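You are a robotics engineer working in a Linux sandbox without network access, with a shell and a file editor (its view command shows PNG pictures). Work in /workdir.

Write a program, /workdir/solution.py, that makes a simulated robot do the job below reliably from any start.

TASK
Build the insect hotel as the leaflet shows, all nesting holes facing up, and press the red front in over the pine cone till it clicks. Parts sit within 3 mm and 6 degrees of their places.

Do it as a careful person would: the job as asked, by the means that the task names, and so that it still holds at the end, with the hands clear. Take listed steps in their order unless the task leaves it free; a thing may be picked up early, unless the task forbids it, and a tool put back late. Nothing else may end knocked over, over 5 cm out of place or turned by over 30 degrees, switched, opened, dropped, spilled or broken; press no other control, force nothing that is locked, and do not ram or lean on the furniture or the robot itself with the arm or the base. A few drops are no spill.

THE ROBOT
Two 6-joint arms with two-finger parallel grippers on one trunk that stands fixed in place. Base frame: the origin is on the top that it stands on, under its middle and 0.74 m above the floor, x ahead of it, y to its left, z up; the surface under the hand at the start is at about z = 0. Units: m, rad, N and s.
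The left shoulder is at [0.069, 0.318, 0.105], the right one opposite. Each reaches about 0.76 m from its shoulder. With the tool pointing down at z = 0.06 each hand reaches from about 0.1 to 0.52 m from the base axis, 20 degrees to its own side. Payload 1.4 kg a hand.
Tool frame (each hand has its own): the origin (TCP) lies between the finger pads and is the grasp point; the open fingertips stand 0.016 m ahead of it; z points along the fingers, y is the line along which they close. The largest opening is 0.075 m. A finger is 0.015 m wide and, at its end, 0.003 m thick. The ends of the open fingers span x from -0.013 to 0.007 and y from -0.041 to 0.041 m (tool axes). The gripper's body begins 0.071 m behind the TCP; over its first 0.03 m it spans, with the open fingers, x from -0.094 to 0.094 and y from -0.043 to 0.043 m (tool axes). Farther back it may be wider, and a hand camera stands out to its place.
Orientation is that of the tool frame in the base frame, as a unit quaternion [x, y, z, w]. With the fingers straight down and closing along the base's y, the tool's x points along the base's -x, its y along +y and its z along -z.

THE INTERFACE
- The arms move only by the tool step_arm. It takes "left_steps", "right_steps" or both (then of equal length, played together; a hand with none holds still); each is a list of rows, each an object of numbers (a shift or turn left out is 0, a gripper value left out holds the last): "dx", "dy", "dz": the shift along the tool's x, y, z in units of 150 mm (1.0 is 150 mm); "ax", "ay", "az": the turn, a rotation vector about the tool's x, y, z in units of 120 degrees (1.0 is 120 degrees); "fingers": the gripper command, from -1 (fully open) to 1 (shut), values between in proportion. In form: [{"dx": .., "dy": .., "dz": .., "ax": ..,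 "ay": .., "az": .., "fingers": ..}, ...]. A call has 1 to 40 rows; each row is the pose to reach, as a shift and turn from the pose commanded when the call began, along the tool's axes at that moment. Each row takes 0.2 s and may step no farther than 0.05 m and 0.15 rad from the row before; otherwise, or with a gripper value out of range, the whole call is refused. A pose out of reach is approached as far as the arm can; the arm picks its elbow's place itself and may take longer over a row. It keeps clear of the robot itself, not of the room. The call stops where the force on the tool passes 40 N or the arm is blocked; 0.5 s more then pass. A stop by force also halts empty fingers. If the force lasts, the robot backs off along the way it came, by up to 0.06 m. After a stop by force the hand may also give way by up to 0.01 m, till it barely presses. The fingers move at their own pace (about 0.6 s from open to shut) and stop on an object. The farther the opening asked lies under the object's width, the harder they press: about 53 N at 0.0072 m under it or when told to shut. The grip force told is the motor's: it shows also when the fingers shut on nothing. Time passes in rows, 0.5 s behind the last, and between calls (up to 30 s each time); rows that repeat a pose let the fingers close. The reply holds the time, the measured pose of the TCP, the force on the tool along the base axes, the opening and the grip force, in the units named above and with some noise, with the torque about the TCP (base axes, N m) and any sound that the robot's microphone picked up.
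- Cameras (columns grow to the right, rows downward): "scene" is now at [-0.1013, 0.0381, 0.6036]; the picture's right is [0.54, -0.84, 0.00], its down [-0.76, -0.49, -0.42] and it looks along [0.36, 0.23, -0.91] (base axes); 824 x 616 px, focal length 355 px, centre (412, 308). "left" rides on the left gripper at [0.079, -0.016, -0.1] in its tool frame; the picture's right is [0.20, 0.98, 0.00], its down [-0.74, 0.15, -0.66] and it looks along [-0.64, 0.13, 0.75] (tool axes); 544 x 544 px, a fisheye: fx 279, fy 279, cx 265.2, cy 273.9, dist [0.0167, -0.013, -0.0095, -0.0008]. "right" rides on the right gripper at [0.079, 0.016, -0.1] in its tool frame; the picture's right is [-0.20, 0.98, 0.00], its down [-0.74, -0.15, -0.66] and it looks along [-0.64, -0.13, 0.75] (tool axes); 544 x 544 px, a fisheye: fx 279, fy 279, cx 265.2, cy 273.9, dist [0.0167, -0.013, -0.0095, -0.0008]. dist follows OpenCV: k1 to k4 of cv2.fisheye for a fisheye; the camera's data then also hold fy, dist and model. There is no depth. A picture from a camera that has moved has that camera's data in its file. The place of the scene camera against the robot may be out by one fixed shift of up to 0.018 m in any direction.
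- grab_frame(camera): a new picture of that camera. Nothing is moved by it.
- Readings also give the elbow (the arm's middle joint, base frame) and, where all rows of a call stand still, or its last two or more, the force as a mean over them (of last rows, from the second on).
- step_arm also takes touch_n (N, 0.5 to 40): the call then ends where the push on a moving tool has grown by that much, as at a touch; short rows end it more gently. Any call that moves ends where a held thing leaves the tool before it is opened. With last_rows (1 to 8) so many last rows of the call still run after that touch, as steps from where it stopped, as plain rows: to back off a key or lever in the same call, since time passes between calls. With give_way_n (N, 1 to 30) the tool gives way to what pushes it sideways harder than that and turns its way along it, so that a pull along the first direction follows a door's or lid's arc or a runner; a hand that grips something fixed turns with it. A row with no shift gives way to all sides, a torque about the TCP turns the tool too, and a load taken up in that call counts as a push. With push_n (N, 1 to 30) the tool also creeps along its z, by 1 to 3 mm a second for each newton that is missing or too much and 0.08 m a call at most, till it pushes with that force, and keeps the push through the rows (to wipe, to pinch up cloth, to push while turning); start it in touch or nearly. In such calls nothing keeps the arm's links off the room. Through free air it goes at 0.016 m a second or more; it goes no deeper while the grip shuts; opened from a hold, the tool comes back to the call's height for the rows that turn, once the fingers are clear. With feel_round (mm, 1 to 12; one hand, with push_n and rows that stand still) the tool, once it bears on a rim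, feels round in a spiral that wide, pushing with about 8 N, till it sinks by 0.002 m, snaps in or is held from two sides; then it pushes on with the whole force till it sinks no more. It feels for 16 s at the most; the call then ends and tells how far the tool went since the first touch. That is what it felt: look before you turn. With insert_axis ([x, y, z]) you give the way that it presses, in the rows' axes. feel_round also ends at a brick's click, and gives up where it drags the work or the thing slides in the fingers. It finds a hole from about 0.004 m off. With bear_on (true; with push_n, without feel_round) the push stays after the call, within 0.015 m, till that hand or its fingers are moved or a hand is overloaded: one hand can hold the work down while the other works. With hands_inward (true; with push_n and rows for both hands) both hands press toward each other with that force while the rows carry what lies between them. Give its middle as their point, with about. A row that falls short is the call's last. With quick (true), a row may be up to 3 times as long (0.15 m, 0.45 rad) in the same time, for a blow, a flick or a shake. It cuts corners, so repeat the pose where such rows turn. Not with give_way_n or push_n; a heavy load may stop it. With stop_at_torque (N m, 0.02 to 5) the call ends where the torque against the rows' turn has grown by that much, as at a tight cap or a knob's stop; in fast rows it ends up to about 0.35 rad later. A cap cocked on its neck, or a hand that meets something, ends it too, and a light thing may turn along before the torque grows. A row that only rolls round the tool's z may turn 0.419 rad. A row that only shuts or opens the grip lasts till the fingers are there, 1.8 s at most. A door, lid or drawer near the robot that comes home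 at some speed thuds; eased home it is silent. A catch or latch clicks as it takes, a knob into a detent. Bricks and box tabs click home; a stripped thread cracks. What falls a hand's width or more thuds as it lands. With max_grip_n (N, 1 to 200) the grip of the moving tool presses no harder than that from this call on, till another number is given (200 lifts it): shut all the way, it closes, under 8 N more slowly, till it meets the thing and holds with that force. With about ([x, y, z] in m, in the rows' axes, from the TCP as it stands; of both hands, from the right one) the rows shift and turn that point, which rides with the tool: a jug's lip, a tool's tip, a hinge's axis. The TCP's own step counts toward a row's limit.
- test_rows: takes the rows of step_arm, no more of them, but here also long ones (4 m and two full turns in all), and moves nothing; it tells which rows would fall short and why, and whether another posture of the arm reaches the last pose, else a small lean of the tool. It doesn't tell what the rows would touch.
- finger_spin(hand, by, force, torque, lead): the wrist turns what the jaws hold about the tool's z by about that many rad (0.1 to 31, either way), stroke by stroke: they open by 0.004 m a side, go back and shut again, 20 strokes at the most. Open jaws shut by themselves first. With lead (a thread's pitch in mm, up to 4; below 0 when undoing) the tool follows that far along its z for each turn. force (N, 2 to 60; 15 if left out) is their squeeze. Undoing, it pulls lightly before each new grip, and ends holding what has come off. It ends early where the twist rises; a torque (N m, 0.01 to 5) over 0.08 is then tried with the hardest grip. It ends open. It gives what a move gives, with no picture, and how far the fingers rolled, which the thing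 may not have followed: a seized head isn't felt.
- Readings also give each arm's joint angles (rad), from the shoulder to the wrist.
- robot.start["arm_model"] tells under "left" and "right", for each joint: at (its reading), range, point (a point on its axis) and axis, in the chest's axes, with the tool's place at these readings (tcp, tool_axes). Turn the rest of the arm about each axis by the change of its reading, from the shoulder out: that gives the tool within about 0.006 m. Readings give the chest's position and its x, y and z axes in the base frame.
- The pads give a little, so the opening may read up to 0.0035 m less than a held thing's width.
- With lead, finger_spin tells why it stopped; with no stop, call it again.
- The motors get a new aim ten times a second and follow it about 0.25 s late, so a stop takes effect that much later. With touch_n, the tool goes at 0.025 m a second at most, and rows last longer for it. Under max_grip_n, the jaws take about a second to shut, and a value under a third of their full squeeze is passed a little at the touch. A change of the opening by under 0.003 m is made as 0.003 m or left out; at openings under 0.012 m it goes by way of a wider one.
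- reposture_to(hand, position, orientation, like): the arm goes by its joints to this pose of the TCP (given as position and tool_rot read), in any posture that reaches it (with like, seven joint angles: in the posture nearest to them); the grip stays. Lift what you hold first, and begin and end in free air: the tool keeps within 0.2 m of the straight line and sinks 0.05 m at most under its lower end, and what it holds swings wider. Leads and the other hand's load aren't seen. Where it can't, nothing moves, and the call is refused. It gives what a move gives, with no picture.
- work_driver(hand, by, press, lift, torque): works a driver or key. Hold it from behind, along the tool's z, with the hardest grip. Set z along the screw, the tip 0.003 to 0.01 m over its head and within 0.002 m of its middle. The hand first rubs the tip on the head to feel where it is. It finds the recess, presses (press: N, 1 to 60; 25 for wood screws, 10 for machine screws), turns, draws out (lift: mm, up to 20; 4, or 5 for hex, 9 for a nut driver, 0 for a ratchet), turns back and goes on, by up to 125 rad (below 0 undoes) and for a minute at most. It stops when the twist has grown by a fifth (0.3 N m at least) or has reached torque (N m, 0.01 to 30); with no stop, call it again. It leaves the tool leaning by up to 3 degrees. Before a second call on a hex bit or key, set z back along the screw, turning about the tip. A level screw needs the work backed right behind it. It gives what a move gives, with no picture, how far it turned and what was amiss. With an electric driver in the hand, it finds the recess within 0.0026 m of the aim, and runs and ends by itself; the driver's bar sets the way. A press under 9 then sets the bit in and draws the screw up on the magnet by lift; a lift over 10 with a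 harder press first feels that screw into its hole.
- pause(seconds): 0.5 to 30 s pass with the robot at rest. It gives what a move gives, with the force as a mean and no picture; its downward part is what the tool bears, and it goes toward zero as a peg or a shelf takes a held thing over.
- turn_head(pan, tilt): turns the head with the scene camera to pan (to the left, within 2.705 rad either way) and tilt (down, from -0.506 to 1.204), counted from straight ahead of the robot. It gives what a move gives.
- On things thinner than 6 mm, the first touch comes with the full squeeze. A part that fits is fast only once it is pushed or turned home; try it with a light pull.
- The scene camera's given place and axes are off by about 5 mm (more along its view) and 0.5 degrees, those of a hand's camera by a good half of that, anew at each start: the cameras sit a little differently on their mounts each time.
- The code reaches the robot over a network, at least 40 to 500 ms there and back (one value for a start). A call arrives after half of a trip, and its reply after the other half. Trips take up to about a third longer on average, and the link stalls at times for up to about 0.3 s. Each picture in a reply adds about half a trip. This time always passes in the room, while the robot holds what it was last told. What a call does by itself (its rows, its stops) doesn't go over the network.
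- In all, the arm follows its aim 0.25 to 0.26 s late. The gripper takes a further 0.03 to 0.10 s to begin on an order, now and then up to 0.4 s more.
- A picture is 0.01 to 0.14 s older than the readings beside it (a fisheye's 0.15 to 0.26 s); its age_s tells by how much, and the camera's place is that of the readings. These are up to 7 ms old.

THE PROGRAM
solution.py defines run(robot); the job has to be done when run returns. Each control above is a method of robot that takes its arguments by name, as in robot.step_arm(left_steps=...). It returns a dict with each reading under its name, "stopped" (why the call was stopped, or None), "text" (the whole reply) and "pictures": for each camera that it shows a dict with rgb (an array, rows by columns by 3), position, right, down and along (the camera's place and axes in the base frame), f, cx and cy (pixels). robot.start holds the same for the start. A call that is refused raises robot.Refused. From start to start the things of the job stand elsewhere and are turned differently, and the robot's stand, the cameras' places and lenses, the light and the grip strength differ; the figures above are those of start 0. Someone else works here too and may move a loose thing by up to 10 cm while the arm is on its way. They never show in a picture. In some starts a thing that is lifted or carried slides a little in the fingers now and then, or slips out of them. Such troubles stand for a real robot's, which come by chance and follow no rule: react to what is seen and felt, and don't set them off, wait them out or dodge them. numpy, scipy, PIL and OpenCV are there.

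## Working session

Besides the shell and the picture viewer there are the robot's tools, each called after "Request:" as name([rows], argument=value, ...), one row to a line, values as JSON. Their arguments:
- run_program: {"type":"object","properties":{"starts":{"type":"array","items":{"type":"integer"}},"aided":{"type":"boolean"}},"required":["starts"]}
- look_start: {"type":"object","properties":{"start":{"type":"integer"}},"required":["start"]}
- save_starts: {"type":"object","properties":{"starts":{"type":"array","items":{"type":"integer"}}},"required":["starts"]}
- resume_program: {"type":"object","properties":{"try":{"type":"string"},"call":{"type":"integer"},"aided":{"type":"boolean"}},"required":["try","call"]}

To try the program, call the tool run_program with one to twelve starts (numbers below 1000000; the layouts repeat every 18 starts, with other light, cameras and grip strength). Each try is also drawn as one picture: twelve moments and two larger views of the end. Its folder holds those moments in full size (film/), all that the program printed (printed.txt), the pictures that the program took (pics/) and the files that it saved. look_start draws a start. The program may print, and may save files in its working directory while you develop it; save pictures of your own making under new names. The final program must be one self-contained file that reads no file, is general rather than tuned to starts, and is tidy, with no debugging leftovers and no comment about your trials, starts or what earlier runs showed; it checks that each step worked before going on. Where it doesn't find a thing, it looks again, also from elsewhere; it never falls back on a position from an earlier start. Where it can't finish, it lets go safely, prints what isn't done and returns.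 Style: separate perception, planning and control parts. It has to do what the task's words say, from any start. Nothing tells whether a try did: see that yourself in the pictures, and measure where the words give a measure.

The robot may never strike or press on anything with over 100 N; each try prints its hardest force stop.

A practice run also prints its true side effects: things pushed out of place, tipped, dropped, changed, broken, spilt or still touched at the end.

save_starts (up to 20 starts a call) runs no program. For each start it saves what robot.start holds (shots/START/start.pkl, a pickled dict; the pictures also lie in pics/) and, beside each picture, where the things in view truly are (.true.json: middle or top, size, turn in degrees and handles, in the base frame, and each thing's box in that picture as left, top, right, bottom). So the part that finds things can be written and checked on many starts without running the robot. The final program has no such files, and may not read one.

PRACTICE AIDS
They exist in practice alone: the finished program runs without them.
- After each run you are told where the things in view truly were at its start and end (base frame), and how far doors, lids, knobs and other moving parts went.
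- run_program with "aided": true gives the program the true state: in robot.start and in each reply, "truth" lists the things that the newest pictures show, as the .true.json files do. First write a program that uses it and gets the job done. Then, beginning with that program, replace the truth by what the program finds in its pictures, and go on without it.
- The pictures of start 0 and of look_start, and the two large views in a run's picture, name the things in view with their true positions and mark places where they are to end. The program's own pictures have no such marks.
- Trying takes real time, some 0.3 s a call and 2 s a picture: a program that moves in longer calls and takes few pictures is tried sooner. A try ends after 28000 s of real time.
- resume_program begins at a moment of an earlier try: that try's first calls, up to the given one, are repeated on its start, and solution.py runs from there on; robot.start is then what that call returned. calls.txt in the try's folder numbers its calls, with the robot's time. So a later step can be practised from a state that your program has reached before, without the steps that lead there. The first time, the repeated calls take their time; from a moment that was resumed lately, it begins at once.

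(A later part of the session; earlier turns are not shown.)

```bash
cd /workdir; wc -l src/*.py; cat dev/build.sh
```

```text
08:53 run 025 = full aided 72..81 (bak/src_run025)
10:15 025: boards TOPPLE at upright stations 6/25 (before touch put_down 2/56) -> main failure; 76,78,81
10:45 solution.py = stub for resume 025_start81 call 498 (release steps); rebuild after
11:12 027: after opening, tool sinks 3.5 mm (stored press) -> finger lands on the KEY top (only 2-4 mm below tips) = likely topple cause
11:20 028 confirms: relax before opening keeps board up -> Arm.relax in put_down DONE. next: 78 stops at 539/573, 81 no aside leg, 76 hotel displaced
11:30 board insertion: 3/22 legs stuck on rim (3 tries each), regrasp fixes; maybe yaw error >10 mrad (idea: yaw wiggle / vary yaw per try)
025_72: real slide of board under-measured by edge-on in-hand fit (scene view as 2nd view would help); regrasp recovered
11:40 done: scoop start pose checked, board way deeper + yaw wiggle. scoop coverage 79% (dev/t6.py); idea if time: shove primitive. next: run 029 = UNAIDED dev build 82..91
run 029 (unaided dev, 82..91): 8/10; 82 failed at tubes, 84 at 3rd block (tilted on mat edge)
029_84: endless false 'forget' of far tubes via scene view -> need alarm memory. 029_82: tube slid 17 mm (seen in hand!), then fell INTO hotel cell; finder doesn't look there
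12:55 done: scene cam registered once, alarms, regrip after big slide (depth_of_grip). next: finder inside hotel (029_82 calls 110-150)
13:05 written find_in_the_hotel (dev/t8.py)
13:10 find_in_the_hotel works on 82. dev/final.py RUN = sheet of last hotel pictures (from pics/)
   278 src/a_geometry.py
   276 src/b_kit.py
   230 src/c1_view.py
    79 src/c2_calibration.py
   156 src/c3_scene.py
   233 src/c4_finder.py
   168 src/d1_room.py
   175 src/d2_planner.py
   151 src/e_control.py
   307 src/f1_workshop.py
   309 src/f2_builder.py
  2362 total
#!/bin/bash
# build.sh [final]
cd /workdir
if [ "$1" = final ]; then cat src/*.py | grep -v '# dev$' > solution.py; else cat src/*.py dev/hooks.py $1 > solution.py; fi
python -c "compile(open('solution.py').read(),'solution.py','exec')"
```

```bash
cd /workdir; bash dev/build.sh; (timeout 900 python dev/mock.py 3 > /tmp/mock3.txt 2>&1 &) ; cat src/f2_builder.py
```

```text
class Builder:
    """Takes the parts and puts them into the hotel."""

    def __init__(self, shop, lookout):
        self.shop, self.lookout, self.scene = shop, lookout, shop.scene
        self.goal = None

    def build(self):
        """Fills the seats in their order, trying anew after each mishap."""
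        legs = collections.Counter()
        while self.scene.empty_seats():
            seat = self.scene.empty_seats()[0]
            legs[seat] += 1
            if legs[seat] > 18:
                raise Mishap(f"every try with the {seat.kind.name} went wrong")
            leg = self.plan(seat)
            try:
                self.pick(leg)
                if leg.station is None:
                    self.insert(leg, seat)
                else:
                    self.put_down(leg.arm, leg.station @ leg.symmetry)
            except Mishap as mishap:
                log("MISHAP", mishap)  # dev
                self.recover(leg.arm)
                if isinstance(mishap, Jam):
                    self.check_neighbours(seat)

    def plan(self, seat):
        """The next leg toward filling the seat. Where there is none, it looks for the parts anew."""
        kind = seat.kind
        for _ in range(3):
            with contextlib.suppress(Mishap):
                if self.lookout.last_seen or not self.scene.loose(kind):
                    self.lookout.survey()
                leg = self.scene.loose(kind) and self.next_leg(seat)
                if leg:
                    log("LEG", leg.thing.kind.name, leg.arm.hand, leg.thing.pose, "grasp", leg.thing.pose @ leg.grasp, "to", leg.station)  # dev
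                    return leg
            log("MISHAP no plan for", kind.name)  # dev
            for thing in self.scene.loose(kind):
                self.lookout.forget(thing)
        raise Mishap(f"no {kind.name} is to be found within reach")

    def next_leg(self, seat):
        strays = [thing for thing in self.scene.loose() if self.scene.is_at_the_hotel(thing)]
        for stray in strays:
            leg = stray.kind is not seat.kind and stray.troubles < 6 and self.planner(stray.kind).aside(stray, stray.position)
            if leg:
                return leg
        things = [stray for stray in strays if stray.kind is seat.kind][:1] or self.scene.loose(seat.kind)
        leg = self.planner(seat.kind).toward(seat, things)
        unclear = [thing for thing in ([leg.thing] if leg else things) if not thing.ends_known]
        if unclear and self.lookout.find_ends(unclear[0]):
            return self.next_leg(seat)
        if unclear:
            leg = self.planner(seat.kind).aside(unclear[0], unclear[0].position)
        return leg or self.make_room(things)

    def planner(self, kind):
        return Planner(self.scene, self.shop.arms, self.shop.obstacles, kind)

    def make_room(self, things):
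        """A leg that takes away the nearest neighbour of things that the hands can't get at, or None."""
        pairs = [(np.linalg.norm(other.position - thing.position), thing, other)
                 for thing, other in itertools.product(things, self.scene.loose()) if other is not thing]
        for distance, thing, other in sorted(pairs, key=lambda pair: pair[0]):
            leg = distance < Planner.ELBOW_ROOM and self.planner(other.kind).aside(other, thing.position)
            if leg:
                return leg
        return None

    def reachable(self, arm, tool, rises):
        """The first of the poses so much higher than this one that the arm reaches."""
        for rise in rises:
            if arm.kinematics.margin(arm.model.angles(shift(z=rise) @ tool)) > 0.01:
                return shift(z=rise) @ tool
        raise Mishap("a pose is out of reach")

    def go_to(self, arm, tool, rises, opening=None):
        self.goal = tool
        self.shop.travel(arm, arm.model.angles(self.reachable(arm, tool, rises)), opening)

    def pick(self, leg):
        arm, thing = leg.arm, leg.thing
        thing.troubles += 1
        is_scoop = lower_finger(thing.pose @ leg.grasp) != 0
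        opening = FULL_OPENING if is_scoop else leg.opening
        self.go_to(arm, hovering(scooping(thing.pose @ leg.grasp), thing.corners), (0.02, 0.01, 0), opening)
        self.lookout.look_closely(arm, thing)
        tool = scooping(thing.pose @ leg.grasp)
        hover = hovering(tool, thing.corners)
        arm.glide([hover], 6 * MM)
        arm.settle(hover, PINCH[:3, 3], 1.5 * MM)
        arm.glide(shift(z=-5 * MM) @ [drawn_back(tool), tool] if is_scoop else [tool], 5 * MM)
        log("at grasp", difference(arm.tool, tool)[:3] * 1e3, true_state(thing))  # dev
        if gap(arm.tool, tool)[0] > 9 * MM:
            arm.glide([hover], 6 * MM)
            raise Mishap(f"the fingers don't get round the {thing.kind.name}")
        arm.shut(thing.kind.squeeze * (2 if is_scoop else 1))
        log("shut", arm.opening * 1e3, leg.width * 1e3, difference(arm.tool, tool) * 1e3)  # dev
        if not -5 * MM < arm.opening - leg.width < 3.5 * MM:
            arm.open(opening)
            arm.glide([hover], 6 * MM)
            self.lookout.forget(thing)
            raise Mishap(f"the fingers didn't close on the {thing.kind.name}")
        arm.held, arm.grip = thing, inverse(arm.tool) @ tool @ inverse(leg.grasp)
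        arm.grip[1, 3] = inverse(leg.grasp)[1, 3]
        origin, depth = thing.pose, self.depth_of_grip(arm)
        self.lift(arm)
        self.lookout.look_in_hand(arm, self.shop.hand_view(arm))
        if self.depth_of_grip(arm) < min(depth, 0) - 3.5 * MM and not is_scoop and thing.troubles < 3:
            self.lower(arm, origin)
            raise Mishap(f"the {thing.kind.name} has slid nearly out of the fingers")

    def depth_of_grip(self, arm):
        """How far within the load the fingers pinch it."""
        return -arm.held.kind.shape.distance((inverse(arm.grip) @ PINCH)[:3, 3])

    def clearance(self, arm):
        """How far the load could sink before it touches something."""
        return self.shop.obstacles(arm, arm.held).headroom(apply(arm.tool @ arm.grip, arm.held.kind.shape.points), 1) + 4 * MM

    def lift(self, arm):
        """Raises the load straight up until it is clear of its neighbours."""
        rise = max(25 * MM, 12 * MM - self.clearance(arm))
        arm.glide([self.reachable(arm, arm.tool, np.linspace(rise, 0, 8))], 6 * MM)
        self.check_hold(arm)

    def check_hold(self, arm):
        if arm.has_lost_its_load():
            thing, arm.held = arm.held, None
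            thing.pose = arm.tool @ arm.grip
            self.lookout.forget(thing)
            raise Mishap(f"the {thing.kind.name} slipped out of the fingers")

    def carry(self, arm, pose):
        """Brings the load to this pose or a little below."""
        self.go_to(arm, pose @ inverse(arm.grip), (0, -0.005, -0.01))
        self.check_hold(arm)

    def put_down(self, arm, pose):
        thing = arm.held
        self.carry(arm, shift(z=25 * MM) @ pose)
        is_seen = self.lookout.look_in_hand(arm, self.shop.hand_view(arm))
        self.lower(arm, pose)
        thing.troubles -= 1
        if not is_seen or thing.kind is CONE:
            self.lookout.forget(thing)

    def lower(self, arm, pose):
        """Lowers the load toward this pose until the ground holds it back, takes the push off and lets it go."""
        for height in MM * np.array([12, -4, -8, -12]):
            arm.glide([shift(z=height) @ pose @ inverse(arm.grip)])
            if height < 0 and (arm.tool @ arm.grip)[2, 3] > pose[2, 3] + height + 2.5 * MM:
                break
        arm.relax()
        self.check_hold(arm)
        log("put down", difference(arm.tool @ arm.grip, pose) * 1e3)  # dev
        arm.held.pose = pose
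        self.let_go(arm, Planner.CLEARANCES[0])

    def let_go(self, arm, clearance):
        hover, arm.held = hovering(arm.tool, arm.held.corners), None
        for opening in arm.opening + 2 * MM + np.unique([Planner.RELEASE, clearance]):
            arm.open(opening)
        arm.glide([self.reachable(arm, hover, rises) for rises in ((0, -0.005, -0.01), (0.02, 0.01, 0, -0.005, -0.01))], 5 * MM)

    def recover(self, arm):
        """After a mishap, notes where it happened and sets down what the hand holds."""
        with contextlib.suppress(Mishap):
            if arm.held:
                self.check_hold(arm)
            if not self.lookout.last_seen:
                arm.setbacks.append(self.goal)
        for _ in range(3):
            station = arm.held and self.planner(arm.held.kind).refuge(arm)
            try:
                if station is not None:
                    arm.held.troubles += 1
                    self.put_down(arm, station)
            except Mishap:
                log("MISHAP in recovery", sys.exc_info()[1])  # dev
                arm.setbacks.append(self.goal)
        if arm.held:
            self.set_down_on_the_spot(arm)

    def set_down_on_the_spot(self, arm):
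        with contextlib.suppress(Mishap):
            arm.glide([self.reachable(arm, arm.tool, np.linspace(-max(self.clearance(arm), 0), 0, 8))])
        arm.held.pose = arm.tool @ arm.grip
        self.lookout.forget(arm.held)
        with contextlib.suppress(Mishap):
            self.let_go(arm, Planner.RELEASE)

    def insert(self, leg, seat):
        arm, thing = leg.arm, leg.thing
        for _ in range(3):
            self.carry(arm, self.scene.hotel @ seat.above @ leg.symmetry)
            if not thing.kind.scaly:
                arm.shut()
            view = self.shop.hand_view(arm)
            if not self.lookout.look_in_hand(arm, view):
                raise Mishap(f"the {thing.kind.name} has shifted in the fingers")
            hotel, arm.sounds = self.lookout.look_at_hotel(view), ""
            if self.lead_in(arm, seat, hotel, leg.symmetry @ inverse(arm.grip)):
                if thing.kind is not FRONT or self.press_home(arm):
                    break
            self.lift(arm)
        else:
            raise Jam(f"the {thing.kind.name} doesn't go in")
        thing.pose, thing.seat = self.scene.hotel @ seat.pose @ leg.symmetry, seat
        with contextlib.suppress(Mishap):
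            self.let_go(arm, Planner.RELEASE)
        self.check_seat(thing, [self.shop.hand_view(arm)])

    def check_seat(self, thing, views):
        """Looks whether the part sits in its seat. If it sits badly and can be taken again, it counts as loose."""
        pose = self.lookout.look_into_hotel(thing, views)
        if pose is None:
            self.lookout.forget(thing)
            raise Mishap(f"the {thing.kind.name} isn't in its place")
        if not self.scene.sits_well(thing, pose) and thing.kind is not FRONT and thing.troubles < 5:
            thing.pose = pose
            if self.planner(thing.kind).toward(thing.seat, [thing]):
                thing.seat = None
                raise Mishap(f"the {thing.kind.name} sits badly")

    def check_neighbours(self, seat):
        """Looks whether a part beside this seat has shifted into the way."""
        neighbours, views = [thing for thing in self.scene.things if thing.seat and thing.kind in (TUBE, BLOCK, BUNDLE)
                             and gap(thing.seat.pose, seat.pose)[0] < 42 * MM], []
        if neighbours:
            self.lookout.look_anew(neighbours[0].position, views)
        for thing in neighbours if views else ():
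            with contextlib.suppress(Mishap):
                self.check_seat(thing, views)

    def lead_in(self, arm, seat, hotel, holding):
        """Takes the load along the seat's way and down. Tells whether it went in."""
        lead, way, home = (inverse(holding) @ seat.lead)[:3, 3], hotel @ seat.way @ holding, hotel @ seat.home @ holding
        frames = arm.model.frames(np.nan_to_num(arm.model.angles(self.scene.hotel @ seat.pose @ holding))[None])
        room = headroom(frames, arm.opening + 2 * MM + Planner.RELEASE, self.shop.obstacles(arm, arm.held))[0]
        if -room > seat.drop + 8 * MM and seat.hand is None:
            raise Mishap("the fingers have no room in the hotel")
        end = shift(z=np.clip(-room, -2 * MM, seat.drop)) @ home

        def has_reached(tool, or_under=-1.0):
            self.check_hold(arm)
            log("  reached", (apply(arm.tool, lead) - apply(hotel @ seat.pose @ holding, lead)) * 1e3, (apply(tool, lead) - apply(hotel @ seat.pose @ holding, lead)) * 1e3, difference(arm.tool, tool)[3:] * 1e3, arm.reply[arm.hand + "_wrist_force"])  # dev
            return apply(arm.tool, lead)[2] < max(max(apply(tool, lead)[2], apply(home, lead)[2]) + 4.5 * MM, or_under)

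        def is_over_its_place(tolerance):
            return np.linalg.norm((apply(arm.tool, lead) - apply(hotel @ seat.pose @ holding, lead))[:2]) < tolerance

        arm.glide(way[:1], 4 * MM)
        log("  start", (apply(arm.tool, lead) - apply(way[0], lead)) * 1e3, "room", room * 1e3)  # dev
        arm.settle(way[0], lead)
        if np.linalg.norm(apply(arm.tool, lead) - apply(way[0], lead)) > 5 * MM:
            return False
        for step in way[1:-1] if STEPWISE(seat) else []:  # dev
            arm.glide([step], 2.5 * MM)  # dev
            log("  step", (apply(arm.tool, lead) - apply(hotel @ seat.pose @ holding, lead)) * 1e3, (apply(step, lead) - apply(hotel @ seat.pose @ holding, lead)) * 1e3, difference(arm.tool, step)[3:] * 1e3)  # dev
            way = way[-2:]  # dev
        arm.glide(way[1:], 2.5 * MM)
        if not has_reached(way[-1], or_under=hotel[2, 3] + (RIM - 7) * MM):
            return False
        arm.glide([end], 4 * MM)
        for _ in range(3):
            if not has_reached(end) and is_over_its_place(9 * MM):
                self.jiggle(arm, end)
        return has_reached(end) and is_over_its_place(5.5 * MM)

    def jiggle(self, arm, end):
        """Frees a load that has stuck on its way down: circles with a light push, then goes on."""
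        height = arm.tool[2, 3] - end[2, 3]
        circle = [nudged(end, [7 * MM * np.cos(a), 7 * MM * np.sin(a), height - a * MM / 2, 0, 0, 0]) for a in range(13)]
        arm.glide(circle + [end], 4 * MM)

    def press_home(self, arm):
        """Presses the front down, harder each time, until it clicks. Tells whether it did."""
        angles, point = arm.angles, arm.grip[:3, 3]
        for force in (15, 24, 33, 40):
            if arm.has_heard_a_click():
                break
            arm.bear_down(angles, point, [(0, 0, -force)])
            log("  press", force, difference(arm.kinematics.tool(arm.angles), arm.kinematics.tool(angles)) * 1e3, arm.reply[arm.hand + "_wrist_force"])  # dev
        arm.bear_down(arm.angles, point, [(0, 0, 0)])
        return arm.has_heard_a_click()


def run(robot):
    shop = Workshop(robot)
    try:
        views = shop.get_ready()
        lookout = Lookout(shop)
        chosen_seats(shop)  # dev
        lookout.survey(views)
        Builder(shop, lookout).build()
        for thing in lookout.misplaced_parts():
            log("MISPLACED", thing.kind.name)  # dev
            print(f"Not sure that it sits in its place: a {thing.kind.name}.")
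    except (Mishap, robot.Refused) as trouble:
        log("GIVEN UP", trouble)  # dev
        seats = shop.scene.empty_seats() if shop.scene else SEATS
        print(f"Stopped: {trouble}. Not put in: {', '.join(seat.kind.name for seat in seats) or 'nothing'}.")
    shop.stand_back()
```

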